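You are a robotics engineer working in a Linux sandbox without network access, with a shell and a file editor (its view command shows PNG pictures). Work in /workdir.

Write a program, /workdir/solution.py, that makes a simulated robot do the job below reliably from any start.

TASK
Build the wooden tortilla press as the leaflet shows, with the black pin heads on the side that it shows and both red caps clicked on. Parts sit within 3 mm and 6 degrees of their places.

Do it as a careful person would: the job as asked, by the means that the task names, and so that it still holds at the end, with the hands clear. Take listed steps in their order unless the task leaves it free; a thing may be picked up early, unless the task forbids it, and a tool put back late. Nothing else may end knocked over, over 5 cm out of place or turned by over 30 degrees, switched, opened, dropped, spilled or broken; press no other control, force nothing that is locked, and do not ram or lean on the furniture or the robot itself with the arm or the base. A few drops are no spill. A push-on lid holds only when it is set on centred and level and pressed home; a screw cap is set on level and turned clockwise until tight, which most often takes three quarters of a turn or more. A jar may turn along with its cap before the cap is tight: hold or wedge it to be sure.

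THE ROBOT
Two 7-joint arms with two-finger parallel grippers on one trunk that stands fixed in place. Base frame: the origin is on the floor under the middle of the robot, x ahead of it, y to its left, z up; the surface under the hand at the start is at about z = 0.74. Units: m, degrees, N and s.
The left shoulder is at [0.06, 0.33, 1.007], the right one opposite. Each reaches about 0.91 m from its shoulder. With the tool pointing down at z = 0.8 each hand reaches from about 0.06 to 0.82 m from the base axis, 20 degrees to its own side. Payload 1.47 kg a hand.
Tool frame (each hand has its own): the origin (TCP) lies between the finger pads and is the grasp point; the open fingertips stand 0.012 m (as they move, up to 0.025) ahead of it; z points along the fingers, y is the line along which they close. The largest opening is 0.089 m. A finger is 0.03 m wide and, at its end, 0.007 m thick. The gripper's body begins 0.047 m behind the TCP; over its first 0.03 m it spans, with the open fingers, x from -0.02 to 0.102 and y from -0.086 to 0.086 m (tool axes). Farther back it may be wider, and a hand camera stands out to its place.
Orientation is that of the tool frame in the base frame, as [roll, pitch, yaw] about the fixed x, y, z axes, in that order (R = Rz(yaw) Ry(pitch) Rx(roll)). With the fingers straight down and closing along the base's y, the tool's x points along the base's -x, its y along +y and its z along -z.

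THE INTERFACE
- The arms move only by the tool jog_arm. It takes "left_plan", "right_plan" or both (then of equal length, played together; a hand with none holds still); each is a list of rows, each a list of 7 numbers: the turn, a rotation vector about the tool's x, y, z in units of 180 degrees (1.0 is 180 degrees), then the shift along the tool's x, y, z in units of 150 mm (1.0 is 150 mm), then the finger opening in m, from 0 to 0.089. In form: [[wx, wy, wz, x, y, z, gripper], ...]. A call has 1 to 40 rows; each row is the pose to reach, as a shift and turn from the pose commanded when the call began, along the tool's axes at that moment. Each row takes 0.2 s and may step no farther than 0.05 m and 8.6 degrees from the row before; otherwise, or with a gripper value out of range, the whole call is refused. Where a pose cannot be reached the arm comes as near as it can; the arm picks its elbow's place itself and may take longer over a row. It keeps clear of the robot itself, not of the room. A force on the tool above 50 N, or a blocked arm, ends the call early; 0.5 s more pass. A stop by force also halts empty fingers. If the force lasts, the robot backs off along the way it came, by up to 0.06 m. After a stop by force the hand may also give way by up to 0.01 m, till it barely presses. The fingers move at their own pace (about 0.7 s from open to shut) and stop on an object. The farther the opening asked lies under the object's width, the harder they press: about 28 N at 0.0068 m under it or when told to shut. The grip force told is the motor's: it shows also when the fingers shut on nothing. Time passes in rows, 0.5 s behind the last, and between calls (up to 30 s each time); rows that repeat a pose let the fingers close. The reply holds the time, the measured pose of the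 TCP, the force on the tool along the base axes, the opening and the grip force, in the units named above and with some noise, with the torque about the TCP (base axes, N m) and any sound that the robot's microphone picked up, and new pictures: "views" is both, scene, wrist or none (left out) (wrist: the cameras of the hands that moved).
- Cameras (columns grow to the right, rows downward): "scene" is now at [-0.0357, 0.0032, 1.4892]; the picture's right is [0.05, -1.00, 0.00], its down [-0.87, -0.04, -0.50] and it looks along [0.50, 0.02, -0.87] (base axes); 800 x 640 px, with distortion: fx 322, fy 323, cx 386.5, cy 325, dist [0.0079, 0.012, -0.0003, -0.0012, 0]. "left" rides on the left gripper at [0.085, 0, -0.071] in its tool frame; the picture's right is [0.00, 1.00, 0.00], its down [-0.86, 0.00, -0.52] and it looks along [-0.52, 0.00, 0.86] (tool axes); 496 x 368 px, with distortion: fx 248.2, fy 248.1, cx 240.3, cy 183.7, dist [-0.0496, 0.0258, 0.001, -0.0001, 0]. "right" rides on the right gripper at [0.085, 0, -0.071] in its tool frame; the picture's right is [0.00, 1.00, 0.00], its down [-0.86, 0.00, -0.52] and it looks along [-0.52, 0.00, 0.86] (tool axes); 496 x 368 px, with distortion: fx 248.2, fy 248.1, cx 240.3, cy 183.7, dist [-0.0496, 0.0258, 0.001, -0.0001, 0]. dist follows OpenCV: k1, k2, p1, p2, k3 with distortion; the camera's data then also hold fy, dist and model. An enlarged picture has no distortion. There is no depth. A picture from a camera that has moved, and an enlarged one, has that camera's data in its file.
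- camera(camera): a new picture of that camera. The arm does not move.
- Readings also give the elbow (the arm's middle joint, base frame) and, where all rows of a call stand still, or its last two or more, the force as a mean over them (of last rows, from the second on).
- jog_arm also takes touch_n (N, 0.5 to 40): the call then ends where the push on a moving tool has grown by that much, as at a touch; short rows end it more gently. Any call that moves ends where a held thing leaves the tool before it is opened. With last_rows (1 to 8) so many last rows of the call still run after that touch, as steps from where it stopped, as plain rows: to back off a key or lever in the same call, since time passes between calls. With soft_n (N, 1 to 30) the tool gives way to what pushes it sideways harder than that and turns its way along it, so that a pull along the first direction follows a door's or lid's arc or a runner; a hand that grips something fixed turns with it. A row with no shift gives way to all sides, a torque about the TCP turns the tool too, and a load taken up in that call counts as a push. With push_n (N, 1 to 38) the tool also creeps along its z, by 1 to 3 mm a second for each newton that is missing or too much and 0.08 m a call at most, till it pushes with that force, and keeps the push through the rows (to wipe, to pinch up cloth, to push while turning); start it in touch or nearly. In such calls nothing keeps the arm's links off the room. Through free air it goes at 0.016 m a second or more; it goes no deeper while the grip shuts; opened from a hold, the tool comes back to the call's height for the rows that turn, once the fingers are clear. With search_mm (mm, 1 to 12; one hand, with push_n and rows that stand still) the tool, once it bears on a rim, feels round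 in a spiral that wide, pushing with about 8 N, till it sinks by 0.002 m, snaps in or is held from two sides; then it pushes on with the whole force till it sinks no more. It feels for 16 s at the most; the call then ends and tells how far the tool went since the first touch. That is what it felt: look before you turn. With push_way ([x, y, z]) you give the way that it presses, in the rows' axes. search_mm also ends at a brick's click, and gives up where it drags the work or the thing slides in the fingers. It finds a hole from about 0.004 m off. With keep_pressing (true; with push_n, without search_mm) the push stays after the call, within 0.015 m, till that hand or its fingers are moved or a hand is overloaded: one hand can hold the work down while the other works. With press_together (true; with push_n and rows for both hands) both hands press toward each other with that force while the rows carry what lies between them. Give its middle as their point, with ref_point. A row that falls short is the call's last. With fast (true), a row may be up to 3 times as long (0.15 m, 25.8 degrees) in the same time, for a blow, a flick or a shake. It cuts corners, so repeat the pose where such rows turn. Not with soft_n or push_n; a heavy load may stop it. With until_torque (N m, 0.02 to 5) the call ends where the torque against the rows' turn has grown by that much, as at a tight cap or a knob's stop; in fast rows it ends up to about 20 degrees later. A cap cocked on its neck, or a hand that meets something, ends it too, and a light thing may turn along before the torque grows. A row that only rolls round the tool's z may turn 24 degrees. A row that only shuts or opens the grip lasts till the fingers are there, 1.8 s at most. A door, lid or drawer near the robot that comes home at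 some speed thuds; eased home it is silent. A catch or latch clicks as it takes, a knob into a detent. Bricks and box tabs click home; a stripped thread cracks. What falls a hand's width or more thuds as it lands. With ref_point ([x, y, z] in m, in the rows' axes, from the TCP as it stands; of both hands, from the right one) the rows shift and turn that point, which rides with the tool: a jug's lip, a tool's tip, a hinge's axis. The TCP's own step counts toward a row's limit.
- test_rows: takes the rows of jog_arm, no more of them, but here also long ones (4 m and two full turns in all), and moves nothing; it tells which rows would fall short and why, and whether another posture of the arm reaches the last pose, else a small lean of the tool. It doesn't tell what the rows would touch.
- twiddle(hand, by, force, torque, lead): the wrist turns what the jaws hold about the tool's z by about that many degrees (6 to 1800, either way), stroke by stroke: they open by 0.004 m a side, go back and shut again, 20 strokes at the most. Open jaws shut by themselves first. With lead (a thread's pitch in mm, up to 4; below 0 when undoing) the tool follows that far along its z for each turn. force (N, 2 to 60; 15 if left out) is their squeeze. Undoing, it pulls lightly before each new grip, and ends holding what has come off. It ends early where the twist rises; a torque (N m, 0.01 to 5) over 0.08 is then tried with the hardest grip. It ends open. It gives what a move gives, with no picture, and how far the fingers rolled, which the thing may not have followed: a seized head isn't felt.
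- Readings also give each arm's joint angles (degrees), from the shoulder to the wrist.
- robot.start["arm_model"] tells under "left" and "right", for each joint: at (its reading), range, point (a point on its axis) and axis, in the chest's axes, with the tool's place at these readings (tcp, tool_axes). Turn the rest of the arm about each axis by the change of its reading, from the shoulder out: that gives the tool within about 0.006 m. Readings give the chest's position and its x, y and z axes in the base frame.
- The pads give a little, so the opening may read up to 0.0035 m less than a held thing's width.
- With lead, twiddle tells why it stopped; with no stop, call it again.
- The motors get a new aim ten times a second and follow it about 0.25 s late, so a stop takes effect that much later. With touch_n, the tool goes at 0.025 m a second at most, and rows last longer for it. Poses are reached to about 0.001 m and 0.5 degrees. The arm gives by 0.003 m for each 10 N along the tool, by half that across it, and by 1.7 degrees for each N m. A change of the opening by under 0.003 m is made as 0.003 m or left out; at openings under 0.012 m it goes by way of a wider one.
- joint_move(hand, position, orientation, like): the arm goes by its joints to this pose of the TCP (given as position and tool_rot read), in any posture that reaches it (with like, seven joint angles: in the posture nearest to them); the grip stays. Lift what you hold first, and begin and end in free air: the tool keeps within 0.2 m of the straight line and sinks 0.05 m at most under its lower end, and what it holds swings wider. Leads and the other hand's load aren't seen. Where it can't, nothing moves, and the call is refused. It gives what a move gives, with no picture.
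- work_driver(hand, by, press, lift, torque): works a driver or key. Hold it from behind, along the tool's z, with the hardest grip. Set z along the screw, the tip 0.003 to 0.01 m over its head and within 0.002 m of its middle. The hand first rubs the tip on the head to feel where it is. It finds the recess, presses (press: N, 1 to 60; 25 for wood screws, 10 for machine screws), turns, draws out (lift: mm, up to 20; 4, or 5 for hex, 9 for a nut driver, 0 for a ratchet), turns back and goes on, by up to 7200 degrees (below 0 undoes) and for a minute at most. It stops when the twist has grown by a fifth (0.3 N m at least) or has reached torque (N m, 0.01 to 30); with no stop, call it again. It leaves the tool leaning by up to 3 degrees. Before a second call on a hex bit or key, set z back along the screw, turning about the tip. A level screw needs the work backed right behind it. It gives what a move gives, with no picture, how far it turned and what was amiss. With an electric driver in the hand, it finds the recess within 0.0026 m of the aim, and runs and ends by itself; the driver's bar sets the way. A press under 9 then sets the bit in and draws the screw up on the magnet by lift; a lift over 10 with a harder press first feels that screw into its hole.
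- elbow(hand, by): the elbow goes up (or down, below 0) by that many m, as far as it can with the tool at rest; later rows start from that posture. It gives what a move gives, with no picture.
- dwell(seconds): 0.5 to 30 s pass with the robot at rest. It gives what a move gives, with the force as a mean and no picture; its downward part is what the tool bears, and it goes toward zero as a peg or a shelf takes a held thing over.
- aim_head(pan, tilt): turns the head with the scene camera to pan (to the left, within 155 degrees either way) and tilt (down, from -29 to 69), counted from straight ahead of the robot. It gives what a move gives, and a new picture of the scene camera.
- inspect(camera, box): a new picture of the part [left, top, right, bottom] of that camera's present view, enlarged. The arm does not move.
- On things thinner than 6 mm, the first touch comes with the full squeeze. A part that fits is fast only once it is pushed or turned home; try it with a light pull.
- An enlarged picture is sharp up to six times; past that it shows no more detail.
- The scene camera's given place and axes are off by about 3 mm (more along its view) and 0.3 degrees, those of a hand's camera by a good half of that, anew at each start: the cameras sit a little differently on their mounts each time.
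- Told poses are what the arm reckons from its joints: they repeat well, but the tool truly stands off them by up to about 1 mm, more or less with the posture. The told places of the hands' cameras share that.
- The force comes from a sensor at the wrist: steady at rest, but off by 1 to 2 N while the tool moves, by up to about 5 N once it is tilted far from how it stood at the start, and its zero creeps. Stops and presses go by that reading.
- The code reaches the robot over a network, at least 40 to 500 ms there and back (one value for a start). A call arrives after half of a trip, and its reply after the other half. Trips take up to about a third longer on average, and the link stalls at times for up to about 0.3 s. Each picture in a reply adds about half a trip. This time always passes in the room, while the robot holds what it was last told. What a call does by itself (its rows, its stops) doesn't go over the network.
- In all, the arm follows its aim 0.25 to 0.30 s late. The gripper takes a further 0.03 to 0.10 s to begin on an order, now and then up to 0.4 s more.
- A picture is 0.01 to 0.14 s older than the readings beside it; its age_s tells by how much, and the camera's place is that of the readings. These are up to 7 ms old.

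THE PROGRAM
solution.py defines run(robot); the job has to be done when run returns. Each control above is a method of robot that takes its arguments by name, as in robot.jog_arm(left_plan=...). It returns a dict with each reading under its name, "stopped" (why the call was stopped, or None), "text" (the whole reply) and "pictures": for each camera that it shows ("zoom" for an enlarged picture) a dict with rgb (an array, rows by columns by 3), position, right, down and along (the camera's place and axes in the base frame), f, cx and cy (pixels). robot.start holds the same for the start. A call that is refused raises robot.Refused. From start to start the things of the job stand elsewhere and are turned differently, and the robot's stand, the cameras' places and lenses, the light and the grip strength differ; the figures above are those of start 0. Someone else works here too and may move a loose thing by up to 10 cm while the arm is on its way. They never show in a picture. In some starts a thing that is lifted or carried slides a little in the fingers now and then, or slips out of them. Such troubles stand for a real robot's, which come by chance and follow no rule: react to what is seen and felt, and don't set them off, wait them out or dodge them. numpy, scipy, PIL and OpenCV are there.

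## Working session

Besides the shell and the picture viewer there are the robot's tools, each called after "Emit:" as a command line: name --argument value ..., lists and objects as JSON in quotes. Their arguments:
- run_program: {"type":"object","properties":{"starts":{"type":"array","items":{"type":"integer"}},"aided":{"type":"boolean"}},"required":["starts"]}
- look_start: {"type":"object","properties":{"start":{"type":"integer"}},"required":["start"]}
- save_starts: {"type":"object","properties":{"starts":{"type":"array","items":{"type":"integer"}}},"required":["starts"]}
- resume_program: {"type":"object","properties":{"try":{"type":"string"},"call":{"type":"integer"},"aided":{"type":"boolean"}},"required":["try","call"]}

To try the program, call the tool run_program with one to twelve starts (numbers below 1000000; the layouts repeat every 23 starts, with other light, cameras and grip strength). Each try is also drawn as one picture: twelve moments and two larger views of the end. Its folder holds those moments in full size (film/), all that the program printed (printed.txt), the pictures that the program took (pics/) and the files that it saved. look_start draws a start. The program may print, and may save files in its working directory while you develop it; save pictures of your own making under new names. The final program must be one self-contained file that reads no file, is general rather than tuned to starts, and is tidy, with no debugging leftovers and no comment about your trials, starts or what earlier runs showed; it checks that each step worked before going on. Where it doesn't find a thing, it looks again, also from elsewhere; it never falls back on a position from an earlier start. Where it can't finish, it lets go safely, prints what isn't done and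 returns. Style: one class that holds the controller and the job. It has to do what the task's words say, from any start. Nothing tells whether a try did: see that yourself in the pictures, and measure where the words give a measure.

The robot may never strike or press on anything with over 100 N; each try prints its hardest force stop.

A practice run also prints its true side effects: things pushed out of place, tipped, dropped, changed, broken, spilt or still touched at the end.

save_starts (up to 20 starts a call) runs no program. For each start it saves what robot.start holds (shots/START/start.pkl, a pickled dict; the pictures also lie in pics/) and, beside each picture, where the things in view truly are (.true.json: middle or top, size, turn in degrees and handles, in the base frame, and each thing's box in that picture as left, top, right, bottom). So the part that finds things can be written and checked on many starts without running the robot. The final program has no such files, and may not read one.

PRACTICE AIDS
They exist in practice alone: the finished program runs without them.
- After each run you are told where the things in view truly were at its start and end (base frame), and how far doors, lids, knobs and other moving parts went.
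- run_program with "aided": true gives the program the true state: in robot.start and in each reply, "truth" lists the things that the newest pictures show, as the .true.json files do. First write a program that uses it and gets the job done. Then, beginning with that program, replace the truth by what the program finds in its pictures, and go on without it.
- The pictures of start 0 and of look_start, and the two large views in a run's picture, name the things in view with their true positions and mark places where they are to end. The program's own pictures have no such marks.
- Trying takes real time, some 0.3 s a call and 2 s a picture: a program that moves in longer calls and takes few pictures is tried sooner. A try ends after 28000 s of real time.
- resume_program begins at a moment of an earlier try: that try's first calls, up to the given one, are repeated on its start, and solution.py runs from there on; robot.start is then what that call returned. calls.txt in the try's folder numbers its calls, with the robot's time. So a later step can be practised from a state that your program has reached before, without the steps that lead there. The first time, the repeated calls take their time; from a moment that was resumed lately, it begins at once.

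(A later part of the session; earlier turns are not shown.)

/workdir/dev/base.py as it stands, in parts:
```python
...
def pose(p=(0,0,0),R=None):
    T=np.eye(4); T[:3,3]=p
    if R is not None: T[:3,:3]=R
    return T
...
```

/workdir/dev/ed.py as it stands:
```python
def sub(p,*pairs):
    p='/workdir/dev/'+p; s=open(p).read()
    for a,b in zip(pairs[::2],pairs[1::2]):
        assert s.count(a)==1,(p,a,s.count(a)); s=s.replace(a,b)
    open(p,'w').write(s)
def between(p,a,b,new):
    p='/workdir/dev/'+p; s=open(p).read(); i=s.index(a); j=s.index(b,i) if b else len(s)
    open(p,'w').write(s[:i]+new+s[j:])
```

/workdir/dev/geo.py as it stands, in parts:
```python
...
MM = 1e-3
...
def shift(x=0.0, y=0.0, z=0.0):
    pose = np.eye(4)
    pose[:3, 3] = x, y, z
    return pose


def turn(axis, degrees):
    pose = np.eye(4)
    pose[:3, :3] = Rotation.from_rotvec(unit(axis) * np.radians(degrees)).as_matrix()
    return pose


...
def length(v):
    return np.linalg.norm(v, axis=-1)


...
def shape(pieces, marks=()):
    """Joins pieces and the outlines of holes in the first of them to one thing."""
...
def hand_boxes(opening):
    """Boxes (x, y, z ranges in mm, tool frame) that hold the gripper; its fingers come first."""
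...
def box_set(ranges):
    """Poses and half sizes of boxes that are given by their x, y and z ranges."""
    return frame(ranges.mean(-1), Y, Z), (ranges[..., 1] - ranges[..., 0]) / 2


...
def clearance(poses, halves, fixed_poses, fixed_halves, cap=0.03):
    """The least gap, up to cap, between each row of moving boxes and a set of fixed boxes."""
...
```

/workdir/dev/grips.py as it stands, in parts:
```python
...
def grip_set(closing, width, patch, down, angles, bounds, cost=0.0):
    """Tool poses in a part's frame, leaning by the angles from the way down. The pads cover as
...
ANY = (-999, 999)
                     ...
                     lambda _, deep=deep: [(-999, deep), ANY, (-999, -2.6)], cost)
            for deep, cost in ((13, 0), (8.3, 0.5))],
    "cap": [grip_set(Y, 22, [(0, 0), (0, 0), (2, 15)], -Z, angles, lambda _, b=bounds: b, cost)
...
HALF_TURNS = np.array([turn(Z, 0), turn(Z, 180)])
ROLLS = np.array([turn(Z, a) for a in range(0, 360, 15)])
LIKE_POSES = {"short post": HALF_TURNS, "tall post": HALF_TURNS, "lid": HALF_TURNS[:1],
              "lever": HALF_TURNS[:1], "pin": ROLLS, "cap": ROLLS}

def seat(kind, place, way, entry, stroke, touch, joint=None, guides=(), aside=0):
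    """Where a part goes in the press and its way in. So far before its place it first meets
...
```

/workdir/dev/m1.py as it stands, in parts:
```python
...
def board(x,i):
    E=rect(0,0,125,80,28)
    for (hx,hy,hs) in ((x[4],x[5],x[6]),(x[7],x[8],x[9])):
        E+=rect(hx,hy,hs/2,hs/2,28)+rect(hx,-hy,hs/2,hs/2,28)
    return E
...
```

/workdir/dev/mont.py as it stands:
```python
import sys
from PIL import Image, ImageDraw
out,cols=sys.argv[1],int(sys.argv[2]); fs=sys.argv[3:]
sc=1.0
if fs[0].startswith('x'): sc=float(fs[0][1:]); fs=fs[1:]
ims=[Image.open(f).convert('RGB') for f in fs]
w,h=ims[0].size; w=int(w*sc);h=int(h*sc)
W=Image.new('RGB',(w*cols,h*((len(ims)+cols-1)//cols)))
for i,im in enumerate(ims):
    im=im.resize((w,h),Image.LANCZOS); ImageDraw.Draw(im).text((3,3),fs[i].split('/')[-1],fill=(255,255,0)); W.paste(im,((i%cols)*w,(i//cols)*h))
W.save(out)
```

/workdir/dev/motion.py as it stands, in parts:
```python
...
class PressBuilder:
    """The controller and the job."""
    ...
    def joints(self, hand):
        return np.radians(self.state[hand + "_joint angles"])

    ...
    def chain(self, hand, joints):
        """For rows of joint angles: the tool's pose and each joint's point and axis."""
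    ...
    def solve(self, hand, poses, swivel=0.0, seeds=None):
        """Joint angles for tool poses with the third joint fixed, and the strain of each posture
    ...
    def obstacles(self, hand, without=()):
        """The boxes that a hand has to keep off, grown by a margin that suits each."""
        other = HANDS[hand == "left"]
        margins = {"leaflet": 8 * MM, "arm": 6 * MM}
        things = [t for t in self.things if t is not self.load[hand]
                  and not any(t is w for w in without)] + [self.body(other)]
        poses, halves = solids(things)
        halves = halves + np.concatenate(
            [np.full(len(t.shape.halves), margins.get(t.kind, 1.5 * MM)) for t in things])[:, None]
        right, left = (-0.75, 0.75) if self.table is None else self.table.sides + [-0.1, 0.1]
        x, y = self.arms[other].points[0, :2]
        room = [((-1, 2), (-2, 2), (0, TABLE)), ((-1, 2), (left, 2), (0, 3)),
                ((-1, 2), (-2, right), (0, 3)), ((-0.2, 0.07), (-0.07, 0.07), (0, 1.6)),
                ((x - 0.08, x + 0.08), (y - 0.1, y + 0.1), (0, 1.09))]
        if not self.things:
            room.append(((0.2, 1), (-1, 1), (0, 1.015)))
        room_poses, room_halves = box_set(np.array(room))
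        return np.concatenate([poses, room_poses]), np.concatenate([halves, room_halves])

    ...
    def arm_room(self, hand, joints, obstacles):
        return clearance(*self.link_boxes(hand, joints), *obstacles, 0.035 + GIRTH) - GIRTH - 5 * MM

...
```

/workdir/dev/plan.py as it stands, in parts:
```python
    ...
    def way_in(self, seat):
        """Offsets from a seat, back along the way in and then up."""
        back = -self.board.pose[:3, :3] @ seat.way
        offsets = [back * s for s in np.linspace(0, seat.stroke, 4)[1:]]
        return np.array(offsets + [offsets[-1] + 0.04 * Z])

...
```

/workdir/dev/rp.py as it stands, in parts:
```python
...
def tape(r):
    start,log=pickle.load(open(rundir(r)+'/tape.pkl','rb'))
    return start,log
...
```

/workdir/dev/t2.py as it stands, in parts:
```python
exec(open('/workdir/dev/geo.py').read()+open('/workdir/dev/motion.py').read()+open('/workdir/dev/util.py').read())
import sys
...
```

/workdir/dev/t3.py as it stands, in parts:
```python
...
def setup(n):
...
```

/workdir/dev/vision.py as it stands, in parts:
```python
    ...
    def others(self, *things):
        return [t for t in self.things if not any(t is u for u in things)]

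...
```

```bash
cd /workdir/dev; cat > q.py <<'EOF'
exec(open('/workdir/dev/t3.py').read().split("if __name__")[0])
b=setup(12)
for s in b.seats[:5]:
    s.part=[t for t in b.others(*[x.part for x in b.seats]) if t.kind==s.kind][0]; s.part.pose=b.board.pose@s.pose
s=b.seats[5]; part=[t for t in b.things if t.kind=='pin'][0]; hand='right'; ob=b.obstacles(hand,[part]); offs=b.way_in(s)
G=[grip_set(Y, 22, [(0, 0), (0, 0), (-15, -2)], X, (0, -15, -30),lambda _, deep=deep: [(-999, deep), ANY, (-999, -2.6)], 0) for deep in (8.3,5.3)]
for g in G:
  for k in range(0,6,2):
    for r in range(0,360,5):
        T=b.board.pose@s.pose@turn(Z,r)@g.poses[k]
        if T[2,2]>-.7 or T[0,2]<0: continue
        q,s0=b.solve(hand,T[None]); q1,s1=b.solve(hand,shift(*offs[-1])@T[None],0,q)
        if s0[0]==np.inf: continue
        P,H=box_set(hand_boxes(.022)); H[4:]+=.003
        gaps=[clearance((T@P[i])[None,None],H[i:i+1],*ob)[0]*1e3 for i in range(len(P))]
        print(k,r,T[:3,2],'strain %.1f %.1f'%(s0[0],s1[0]),'room %.1f box %d'%(min(gaps),np.argmin(gaps)),'arm %.0f'%(b.arm_room(hand,q,ob)[0]*1e3)) if min(gaps)>-1.5 else 0
EOF
python3 q.py
```

```text
0 155 [ 0.402  0.131 -0.906] strain 0.8 0.5 room -0.6 box 5 arm 30
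0 160 [ 0.325  0.106 -0.94 ] strain 0.2 0.1 room 0.3 box 5 arm 30
0 165 [ 0.246  0.08  -0.966] strain 1.7 1.7 room 0.7 box 1 arm 30
2 150 [ 0.379  0.395 -0.837] strain 1.7 0.6 room 0.5 box 3 arm 30
2 155 [ 0.308  0.372 -0.875] strain 0.6 0.0 room 1.4 box 1 arm 30
2 160 [ 0.234  0.348 -0.908] strain 0.1 0.4 room 1.1 box 1 arm 30
2 165 [ 0.158  0.323 -0.933] strain 1.5 3.2 room 0.7 box 1 arm 30
4 150 [ 0.257  0.609 -0.75 ] strain 0.1 0.0 room -0.1 box 3 arm 30
4 155 [ 0.194  0.589 -0.785] strain 0.0 0.4 room 1.2 box 0 arm 30
4 160 [ 0.127  0.567 -0.814] strain 0.6 2.3 room 1.1 box 1 arm 30
4 165 [ 0.059  0.545 -0.837] strain 3.1 inf room 0.7 box 1 arm 30
0 155 [ 0.402  0.131 -0.906] strain 0.8 0.5 room 1.4 box 1 arm 30
0 160 [ 0.325  0.106 -0.94 ] strain 0.1 0.1 room 1.1 box 1 arm 30
0 165 [ 0.246  0.08  -0.966] strain 1.6 1.7 room 1.0 box 1 arm 30
2 150 [ 0.379  0.395 -0.837] strain 1.7 0.6 room 1.5 box 1 arm 30
2 155 [ 0.308  0.372 -0.875] strain 0.6 0.0 room 1.4 box 1 arm 30
2 160 [ 0.234  0.348 -0.908] strain 0.1 0.4 room 1.1 box 1 arm 30
2 165 [ 0.158  0.323 -0.933] strain 1.4 3.1 room 0.8 box 1 arm 30
4 145 [ 0.318  0.629 -0.709] strain 0.4 0.0 room -0.1 box 3 arm 30
4 150 [ 0.257  0.609 -0.75 ] strain 0.1 0.0 room 1.4 box 0 arm 30
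4 155 [ 0.194  0.589 -0.785] strain 0.0 0.4 room 1.4 box 0 arm 30
4 160 [ 0.127  0.567 -0.814] strain 0.6 2.2 room 1.1 box 1 arm 30
4 165 [ 0.059  0.545 -0.837] strain 3.0 inf room 1.2 box 1 arm 30
```

```bash
cd /workdir/dev; cat > q.py <<'EOF'
from ed import *
sub('grips.py','for deep, cost in ((13, 0), (8.3, 0.5))','for deep, cost in ((13, 0), (8.3, 0.5), (5.8, 1.5))','ROLLS = np.array([turn(Z, a) for a in range(0, 360, 15)])\n','',
'"pin": ROLLS, "cap": ROLLS}','"pin": np.array([turn(Z, a) for a in range(0, 360, 8)]),\n              "cap": np.array([turn(Z, a) for a in range(0, 360, 15)])}')
sub('motion.py','''        halves = halves + np.concatenate(
            [np.full(len(t.shape.halves), margins.get(t.kind, 1.5 * MM)) for t in things])[:, None]''','''        built = [id(seat.part) for seat in self.seats]
        halves = halves + MM * np.repeat([margins.get(t.kind, 0.7 if id(t) in built else 1.5) for t in things],
                                         [len(t.shape.halves) for t in things])[:, None]''','{"leaflet": 8 * MM, "arm": 6 * MM}','{"leaflet": 8, "arm": 6}')
EOF
python3 q.py; ./mk; python3 t3.py 12 2>&1 | tail -1
```

```text
built
12 [ 0.664 -0.007] 18 sho:l1.1 sho:l1.5 tal:r0.4 tal:r0.4 lid:l1.2 pin:r1.8 cap:l5.1 p0.6 p0.2 lev:l3.0 pin:r1.6 cap:l4.0 p0.1 p0.3 7.6
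```

Emit:
run_program --starts '[1,4,6,10,11,12]'

```text
start 1: the program ran to its end; ended at 701 s after 300 calls; force stops 0; side effects: tp cap1 is still touched; picture: runs/013_start1/film.png
truly, at the start (base frame, m): press board middle [0.683, 0.051, 0.754], turned 90.0 degrees; short hinge post middle [0.83, 0.381, 0.776], turned 152.0 degrees; short hinge post middle [0.736, 0.162, 0.776], turned 97.0 degrees; tall lever post middle [0.461, 0.222, 0.789], turned -144.0 degrees; tall lever post middle [0.436, 0.335, 0.789], turned -133.0 degrees; painted press lid middle [0.621, -0.169, 0.762], turned 89.0 degrees; press lever middle [0.621, -0.355, 0.752], turned -121.0 degrees; steel pin middle [0.678, 0.338, 0.756], turned -1.0 degrees; steel pin middle [0.618, 0.338, 0.756], turned -1.0 degrees; red end cap middle [0.831, 0.218, 0.749], turned -54.0 degrees; red end cap middle [0.505, 0.365, 0.749], turned 175.0 degrees; leaflet middle [0.38, -0.032, 0.873], turned 95.0 degrees; pin rest middle [0.648, 0.333, 0.748], turned 89.0 degrees; parts block middle [0.67, 0.22, 0.753], turned 90.0 degrees
truly, at the end (base frame, m): press board middle [0.683, 0.052, 0.754], turned 89.0 degrees; short hinge post middle [0.583, 0.029, 0.78], turned 89.0 degrees; short hinge post middle [0.584, 0.078, 0.78], turned -91.0 degrees; tall lever post middle [0.784, 0.075, 0.793], turned 88.0 degrees; tall lever post middle [0.783, 0.026, 0.793], turned 88.0 degrees; painted press lid middle [0.666, 0.052, 0.79], turned 89.0 degrees; press lever middle [0.621, -0.355, 0.752], turned -121.0 degrees; steel pin middle [0.584, 0.056, 0.799], turned -1.0 degrees; steel pin middle [0.619, 0.339, 0.756], turned -1.0 degrees; red end cap middle [0.831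, 0.218, 0.749], turned -54.0 degrees; red end cap middle [0.554, -0.139, 0.86], turned -165.0 degrees; leaflet middle [0.381, -0.036, 0.873], turned 95.0 degrees; parts block middle [0.67, 0.22, 0.753], turned 90.0 degrees
Setback: the board or the leaflet is not to be seen.
Setback: the fingers did not get hold of the cap.
Setback: the board or the leaflet is not to be seen.
Setback: the arm found no way to the cap's place.
Not done: cap, lever, pin, cap

start 4: the program ran to its end; ended at 810 s after 435 calls; force stops 0; side effects: none; picture: runs/013_start4/film.png
truly, at the start (base frame, m): press board middle [0.713, -0.046, 0.754], turned 89.0 degrees; short hinge post middle [0.518, 0.027, 0.776], turned -52.0 degrees; short hinge post middle [0.615, 0.344, 0.776], turned 100.0 degrees; tall lever post middle [0.843, 0.311, 0.789], turned -53.0 degrees; tall lever post middle [0.456, 0.122, 0.789], turned -55.0 degrees; painted press lid middle [0.777, -0.299, 0.762], turned -62.0 degrees; press lever middle [0.69, -0.5, 0.752], turned 85.0 degrees; steel pin middle [0.716, 0.273, 0.756], turned 16.0 degrees; steel pin middle [0.658, 0.257, 0.756], turned 16.0 degrees; red end cap middle [0.834, 0.191, 0.749], turned 28.0 degrees; red end cap middle [0.476, 0.345, 0.749], turned 36.0 degrees; leaflet middle [0.305, -0.168, 0.873], turned 88.0 degrees; pin rest middle [0.688, 0.261, 0.748], turned 105.0 degrees; parts block middle [0.67, 0.12, 0.753], turned 90.0 degrees
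truly, at the end (base frame, m): press board middle [0.714, -0.046, 0.754], turned 88.0 degrees; short hinge post middle [0.615, -0.018, 0.78], turned 89.0 degrees; short hinge post middle [0.614, -0.067, 0.78], turned 88.0 degrees; tall lever post middle [0.813, -0.073, 0.793], turned 88.0 degrees; tall lever post middle [0.815, -0.024, 0.793], turned 88.0 degrees; painted press lid middle [0.697, -0.045, 0.79], turned 89.0 degrees; press lever middle [0.701, -0.044, 0.824], turned 88.0 degrees; steel pin middle [0.615, -0.038, 0.799], turned -2.0 degrees; steel pin middle [0.815, -0.045, 0.823], turned 178.0 degrees; red end cap middle [0.813, -0.092, 0.823], turned -2.0 degrees; red end cap middle [0.613, -0.085, 0.799], turned 178.0 degrees; leaflet middle [0.305, -0.168, 0.873], turned 88.0 degrees
Setback: the arm found no way to the cap's place.
Setback: no cap is to be seen.
The press is built.

start 6: the program ran to its end; ended at 555 s after 253 calls; force stops 0; side effects: none; picture: runs/013_start6/film.png
truly, at the start (base frame, m): press board middle [0.613, 0.043, 0.754], turned -94.0 degrees; short hinge post middle [0.739, -0.194, 0.776], turned 54.0 degrees; short hinge post middle [0.499, -0.071, 0.757], turned 72.0 degrees; tall lever post middle [0.62, 0.16, 0.789], turned -81.0 degrees; tall lever post middle [0.693, -0.286, 0.789], turned 173.0 degrees; painted press lid middle [0.578, 0.27, 0.762], turned -90.0 degrees; press lever middle [0.558, 0.464, 0.752], turned 122.0 degrees; steel pin middle [0.531, -0.251, 0.756], turned 179.0 degrees; steel pin middle [0.591, -0.252, 0.756], turned 179.0 degrees; red end cap middle [0.468, -0.199, 0.749], turned 96.0 degrees; red end cap middle [0.4, -0.018, 0.749], turned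 24.0 degrees; pin rest middle [0.562, -0.247, 0.748], turned -91.0 degrees; parts block middle [0.58, -0.12, 0.753], turned -90.0 degrees
truly, at the end (base frame, m): press board middle [0.613, 0.043, 0.754], turned -94.0 degrees; short hinge post middle [0.711, 0.012, 0.78], turned 86.0 degrees; short hinge post middle [0.714, 0.061, 0.78], turned 86.0 degrees; tall lever post middle [0.511, 0.025, 0.793], turned 86.0 degrees; tall lever post middle [0.514, 0.074, 0.793], turned -94.0 degrees; painted press lid middle [0.715, 0.359, 0.762], turned -21.0 degrees; press lever middle [0.558, 0.464, 0.752], turned 122.0 degrees; steel pin middle [0.531, -0.251, 0.756], turned 179.0 degrees; steel pin middle [0.591, -0.252, 0.756], turned 179.0 degrees; red end cap middle [0.468, -0.199, 0.749], turned 96.0 degrees; red end cap middle [0.4, -0.018, 0.749], turned 24.0 degrees
Setback: the short post does not go in.
Setback: no short post is to be seen.
Setback: the press is not where it was.
Setback: no lid is to be seen.
Not done: lid, pin, cap, lever, pin, cap

start 10: the program ran to its end; ended at 717 s after 372 calls; force stops 0; side effects: none; picture: runs/013_start10/film.png
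truly, at the start (base frame, m): press board middle [0.568, -0.063, 0.754], turned -90.0 degrees; short hinge post middle [0.735, -0.161, 0.776], turned 135.0 degrees; short hinge post middle [0.545, -0.281, 0.776], turned 147.0 degrees; tall lever post middle [0.735, -0.099, 0.789], turned 145.0 degrees; tall lever post middle [0.491, -0.141, 0.777], turned 90.0 degrees; painted press lid middle [0.611, 0.158, 0.762], turned 111.0 degrees; press lever middle [0.619, 0.411, 0.752], turned -74.0 degrees; steel pin middle [0.616, -0.403, 0.756], turned -157.0 degrees; steel pin middle [0.672, -0.379, 0.756], turned -157.0 degrees; red end cap middle [0.506, -0.383, 0.749], turned -65.0 degrees; red end cap middle [0.41, -0.139, 0.749], turned -135.0 degrees; pin rest middle [0.643, -0.387, 0.748], turned -67.0 degrees; parts block middle [0.58, -0.221, 0.753], turned -90.0 degrees
truly, at the end (base frame, m): press board middle [0.572, -0.063, 0.754], turned -90.0 degrees; short hinge post middle [0.671, -0.087, 0.78], turned 90.0 degrees; short hinge post middle [0.671, -0.038, 0.78], turned 90.0 degrees; tall lever post middle [0.472, -0.087, 0.793], turned 89.0 degrees; tall lever post middle [0.472, -0.037, 0.793], turned -90.0 degrees; painted press lid middle [0.589, -0.062, 0.79], turned -90.0 degrees; press lever middle [0.586, -0.062, 0.824], turned -91.0 degrees; steel pin middle [0.67, -0.065, 0.799], turned 180.0 degrees; steel pin middle [0.472, -0.066, 0.823], turned -178.0 degrees; red end cap middle [0.414, 0.165, 0.749], turned -111.0 degrees; red end cap middle [0.671, -0.018, 0.799], turned 0.0 degrees
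Setback: the arm found no way with the tall post.
Setback: no tall post is to be seen.
Setback: the arm found no way to the cap's place.
Setback: no cap is to be seen.
Not done: cap

start 11: the program ran to its end; ended at 393 s after 203 calls; force stops 0; side effects: none; picture: runs/013_start11/film.png
truly, at the start (base frame, m): press board middle [0.39, -0.033, 0.754], turned -88.0 degrees; short hinge post middle [0.57, -0.221, 0.749], turned 132.0 degrees; short hinge post middle [0.598, 0.055, 0.776], turned -122.0 degrees; tall lever post middle [0.415, -0.437, 0.789], turned 166.0 degrees; tall lever post middle [0.59, -0.128, 0.789], turned 157.0 degrees; painted press lid middle [0.534, 0.223, 0.762], turned -119.0 degrees; press lever middle [0.332, 0.31, 0.752], turned -13.0 degrees; steel pin middle [0.54, -0.303, 0.756], turned 4.0 degrees; steel pin middle [0.6, -0.298, 0.756], turned -177.0 degrees; red end cap middle [0.341, -0.389, 0.749], turned -113.0 degrees; red end cap middle [0.34, -0.237, 0.749], turned -167.0 degrees; parts block middle [0.427, -0.165, 0.753], turned -91.0 degrees; pin rest middle [0.569, -0.295, 0.748], turned -86.0 degrees; leaflet middle [0.783, 0.036, 0.873], turned -92.0 degrees
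truly, at the end (base frame, m): press board middle [0.39, -0.033, 0.754], turned -88.0 degrees; short hinge post middle [0.489, -0.004, 0.78], turned 92.0 degrees; short hinge post middle [0.49, -0.054, 0.78], turned -88.0 degrees; tall lever post middle [0.289, -0.011, 0.793], turned -88.0 degrees; tall lever post middle [0.291, -0.061, 0.793], turned -88.0 degrees; painted press lid middle [0.704, 0.474, 0.762], turned -10.0 degrees; press lever middle [0.332, 0.31, 0.752], turned -13.0 degrees; steel pin middle [0.54, -0.303, 0.756], turned 4.0 degrees; steel pin middle [0.6, -0.298, 0.756], turned -177.0 degrees; red end cap middle [0.341, -0.389, 0.749], turned -113.0 degrees; red end cap middle [0.34, -0.237, 0.749], turned -167.0 degrees
Setback: the press is not where it was.
Setback: no lid is to be seen.
Setback: the press is not where it was.
Setback: no lid is to be seen.
Not done: lid, pin, cap, lever, pin, cap

start 12: the program ran to its end; ended at 970 s after 458 calls; force stops 0; side effects: tp pin0 is still touched; picture: runs/013_start12/film.png
truly, at the start (base frame, m): press board middle [0.664, -0.007, 0.754], turned -72.0 degrees; short hinge post middle [0.502, -0.237, 0.776], turned -19.0 degrees; short hinge post middle [0.449, -0.205, 0.776], turned -64.0 degrees; tall lever post middle [0.728, -0.262, 0.789], turned -175.0 degrees; tall lever post middle [0.755, -0.318, 0.789], turned 45.0 degrees; painted press lid middle [0.698, 0.239, 0.762], turned -75.0 degrees; press lever middle [0.579, 0.461, 0.752], turned -85.0 degrees; steel pin middle [0.608, -0.278, 0.756], turned 177.0 degrees; steel pin middle [0.668, -0.282, 0.756], turned 177.0 degrees; red end cap middle [0.469, 0.053, 0.749], turned 43.0 degrees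; red end cap middle [0.539, -0.314, 0.749], turned 83.0 degrees; pin rest middle [0.639, -0.275, 0.748], turned -94.0 degrees; parts block middle [0.63, -0.17, 0.753], turned -90.0 degrees
truly, at the end (base frame, m): press board middle [0.668, -0.007, 0.754], turned -73.0 degrees; short hinge post middle [0.77, 0.0, 0.78], turned 107.0 degrees; short hinge post middle [0.756, 0.046, 0.78], turned -73.0 degrees; tall lever post middle [0.565, -0.013, 0.793], turned 107.0 degrees; tall lever post middle [0.58, -0.06, 0.793], turned -73.0 degrees; painted press lid middle [0.685, -0.001, 0.79], turned -73.0 degrees; press lever middle [0.683, -0.003, 0.824], turned -73.0 degrees; steel pin middle [0.575, -0.042, 0.823], turned -163.0 degrees; steel pin middle [0.763, 0.02, 0.799], turned -163.0 degrees; red end cap middle [0.556, 0.012, 0.779], turned -165.0 degrees; parts block middle [0.63, -0.17, 0.753], turned -90.0 degrees; pin rest middle [0.638, -0.275, 0.748], turned -94.0 degrees; leaflet middle [0.957, -0.079, 0.873], turned -94.0 degrees
Setback: the arm found no way to the cap's place.
Setback: no cap is to be seen.
Setback: the cap does not click.
Setback: the cap does not click.
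Not done:
```

```bash
cd /workdir/runs; cat > /workdir/dev/lg <<'EOF'
#!/bin/bash
# lg run from to
awk -v a=$2 -v b=$3 '$1>=a && $1<=b && $2!="things"' /workdir/runs/$1/log.txt | sed 's/stopped in row \([0-9]*\).*/stop\1/; s/-0\.0\b/0/g; s/\b0\.0\b/0/g; s/  */ /g' | cut -c1-${4:-150}
EOF
chmod +x /workdir/dev/lg; for n in 1 4 6 10 11 12; do echo "== $n"; grep -h "setback\|REFUSED\|TEXT" 013_start$n/log.txt | cut -c1-190; done; echo; grep -h "fed" 013_start*/log.txt | awk '{k=$3; if($4=="post"){c=$5}else{c=$4}; n[k" "c]++} END{for(k in n) print k,n[k]}' | sort | tr '\n' ';'
```

```text
== 1
18 setback the board or the leaflet is not to be seen
224 setback the fingers did not get hold of the cap
242 setback the board or the leaflet is not to be seen
300 REFUSED joint_move it found no way there; nothing moved 
300 setback the arm found no way to the cap's place
== 4
268 TEXT jog_arm None heard: snap
350 REFUSED joint_move it found no way there; nothing moved 
350 setback the arm found no way to the cap's place
374 setback no cap is to be seen
422 TEXT jog_arm None heard: snap
== 6
114 setback the short post does not go in
138 setback no short post is to be seen
231 setback the press is not where it was
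253 setback no lid is to be seen
== 10
27 REFUSED joint_move it found no way there; nothing moved 
27 setback the arm found no way with the tall post
127 setback no tall post is to be seen
283 TEXT jog_arm None heard: snap
348 REFUSED joint_move it found no way there; nothing moved 
348 setback the arm found no way to the cap's place
372 setback no cap is to be seen
== 11
137 setback the press is not where it was
158 setback no lid is to be seen
181 setback the press is not where it was
203 setback no lid is to be seen
== 12
186 REFUSED joint_move it found no way there; nothing moved 
186 setback the arm found no way to the cap's place
274 TEXT jog_arm None heard: snap
331 setback no cap is to be seen
408 setback the cap does not click
458 setback the cap does not click

cap 0 5;cap 1 1;cap 2 1;lever 0 3;lid 0 4;pin 0 7;pin 1 1;short 0 13;short 1 5;short 10 1;short 11 1;short 12 1;short 13 1;short 14 1;short 15 1;short 16 1;short 17 1;short 2 5;short 3 2;short 4 1;short 5 1;short 6 1;short 7 1;short 8 1;short 9 1;tall 0 12;tall 1 1;
```

```bash
cd /workdir/dev; cat > q.py <<'EOF'
exec(open('/workdir/dev/rp.py').read())
np.set_printoptions(precision=2)
for r in sorted(glob.glob('/workdir/runs/013*')):
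    start,log=tape(os.path.basename(r)); b=PressBuilder(Record(start=start)); dev=[]
    for i,(name,k,rep) in enumerate(log):
        if name=='joint_move':
            h=k['hand']; q0=b.joints(h); q1=np.radians(k['like']); T=b.chain(h,np.linspace(q0,q1,21))[0][:,:3,3]
            if isinstance(rep,str): print(r[-7:],i+1,h,np.degrees(q0).round(),'->',np.degrees(q1).round(),T[0],T[-1],'dev %.3f sink %.3f'%(length(T-np.linspace(T[0],T[-1],21)).max(),T[[0,-1],2].min()-T[:,2].min()))
            else: dev.append(np.abs(np.array(rep[h+'_joint angles'])-k['like']).max())
        if isinstance(rep,dict) and 'left_position' in rep: b.state=rep
    print(np.sort(dev)[-4:],len(dev))
EOF
python3 q.py
```

```text
_start1 300 right [  -4.   47.    2.   78.   48.  100. -137.] -> [ 23.  26.   0. 105.  33.  44.  91.] [ 0.57 -0.16  0.88] [ 0.58 -0.04  0.86] dev 0.025 sink 0.017
[3.3  5.4  8.4  9.43] 74
start10 27 right [ 32.  15.   3. 107. -18.  71. -46.] -> [  5.  39.   0.  87. -71.  82. 125.] [ 0.49 -0.1   0.91] [ 0.67 -0.49  0.94] dev 0.033 sink 0.004
start10 348 left [ 52.  61.   2.  57.  65.  32. -87.] -> [ 22.   7.   0. 119.  48.  63.  85.] [ 0.51 -0.37  0.88] [0.45 0.02 0.94] dev 0.058 sink 0.000
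[ 5.38  5.65  6.6  10.1 ] 73
[3.3  3.8  4.02 5.  ] 53
start12 186 left [   6.   30.    2.  106.   56.   86. -141.] -> [ 12.  44.   0.  76.  28.  51. 104.] [0.48 0.07 0.88] [0.73 0.11 0.86] dev 0.031 sink 0.022
[5.75 6.25 7.15 8.25] 78
_start4 350 right [47. 41.  3. 75. 23. 90. 42.] -> [   2.   50.    0.   62.   72.   65. -144.] [0.34 0.15 0.88] [ 0.8  -0.12  0.97] dev 0.087 sink 0.000
[5.   6.85 7.55 8.45] 85
[ 6.4   8.25  8.54 10.51] 53
```

```bash
cd /workdir/dev; ./lg 013_start6 60 114 | grep -v "load\|press" | head -30;  ./lg 013_start6 60 84 | grep  "load\|press"; ./lg 013_start6 220 232; ./lg 013_start11 125 137;  ./lg 013_start1 210 224; cd ../runs; python3 ../dev/mont.py ../pics/m.png 3 013_start6/v231_press.jpg 013_start11/v137_press.jpg $(ls 013_start6/v07*.jpg | head -4) 
```

```text
60 fed short post 0 21.0 [0.8 0.2 0.7] stop9
65 fed short post 1 21.6 [0.8 0.2 0.9] stop6
68 fed short post 2 21.6 [0.8 0.3 1.2] stop6
71 fed short post 3 22.1 [0.7 0.2 0.7] stop6
74 fed short post 4 21.3 [0.9 0. 0.6] stop7
77 fed short post 5 21.6 [1.1 0.4 1. ] stop6
80 fed short post 6 21.5 [0.8 0.3 1. ] stop6
83 fed short post 7 21.7 [0.9 0.2 0.9] stop7
86 fed short post 8 21.6 [0.9 0.3 1.3] stop6
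89 fed short post 9 21.7 [1.1 0.2 0.8] stop6
92 fed short post 10 21.6 [1.2 0.2 1.2] stop6
95 fed short post 11 22.2 [0.8 0.4 1.1] stop6
98 fed short post 12 21.5 [1.1 0.4 0.8] stop7
101 fed short post 13 21.7 [1.1 0.4 1.3] stop6
104 fed short post 14 21.3 [1. 0.6 0.8] stop6
107 fed short post 15 21.7 [1.3 0. 0.8] stop6
110 fed short post 16 21.5 [0.8 0.3 1.2] stop5
113 fed short post 17 22.3 [0.9 0.4 0.6] stop6
114 setback the short post does not go in
62 load short post [0.78 0.74 0.74] [-6.6 1.1 -2.1 | 0.1 4.7 -0.3]
63 press 0.77 [0.3 -0.3 -0.4 | 0 0 0.2] [boa:13:0.81 sho:110:0.76]
220 move lid left 0.8 True [-0. -0.004 -1. 0.567 0.271 0.788] [-0.002 -0. -1. 0.618 0.042 0.815]
223 part lid 0.88 183 [-0.5 0.8 -0.6 | 0.1 0.1 -0.1]
225 part lid 0.86 166 [-0.1 0.1 -0.3 | 0.1 0.2 0]
230 load lid [0.77 0.74 0.7] [-0.3 0.9 0.7 | 0.3 0.4 0]
231 press 0.2 [0 1.5 0.2 | 0 0 0.4] [boa:10:0.81]
231 setback the press is not where it was
125 press 0.82 [0 -0.1 -0.1 | 0 0 0] [boa:15:0.68 tal:128:0.84]
125 seated tall post 0.84 128 [0.2 -0.1 -0.7 | 0 0 -0.3]
126 move lid left 0.8 True [-0.155 0.081 -0.985 0.522 0.229 0.79 ] [-0.173 -0.007 -0.985 0.396 -0.033 0.817]
129 part lid 0.8 185 [1.1 0.6 -1.4 | 0 -0.1 -0.2]
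131 part lid 0.73 191 [-0.2 -0.1 -0.3 | 0 0.1 0]
136 load lid [0.73 0.67 0.66] [-0.4 0.8 0.2 | 0.3 0.8 0]
137 press 0.14 [0 0 0 | 0 0 -0.1] [boa:8:0.71]
137 setback the press is not where it was
213 press 0.7 [0.2 0.5 0 | 0 0 -0.2] [boa:12:0.67 lid:31:0.79 pin:53:0.66]
213 seated pin 0.66 53 [-0.3 -1.2 0.6 | -0.2 2.8 0]
214 move cap right 6.3 True [ 0.87 0.253 -0.423 0.486 0.361 0.767] [-0.228 0.427 -0.875 0.589 -0.008 0.82 ]
219 part cap 0.81 121 [1.8 0.5 -0.3 | 0 0.1 0]
221 part cap 0.79 126 [-0.4 0.3 -0.1 | 0 0 0]
224 setback the fingers did not get hold of the capls: cannot access '013_start6/v07*.jpg': No such file or directory
```

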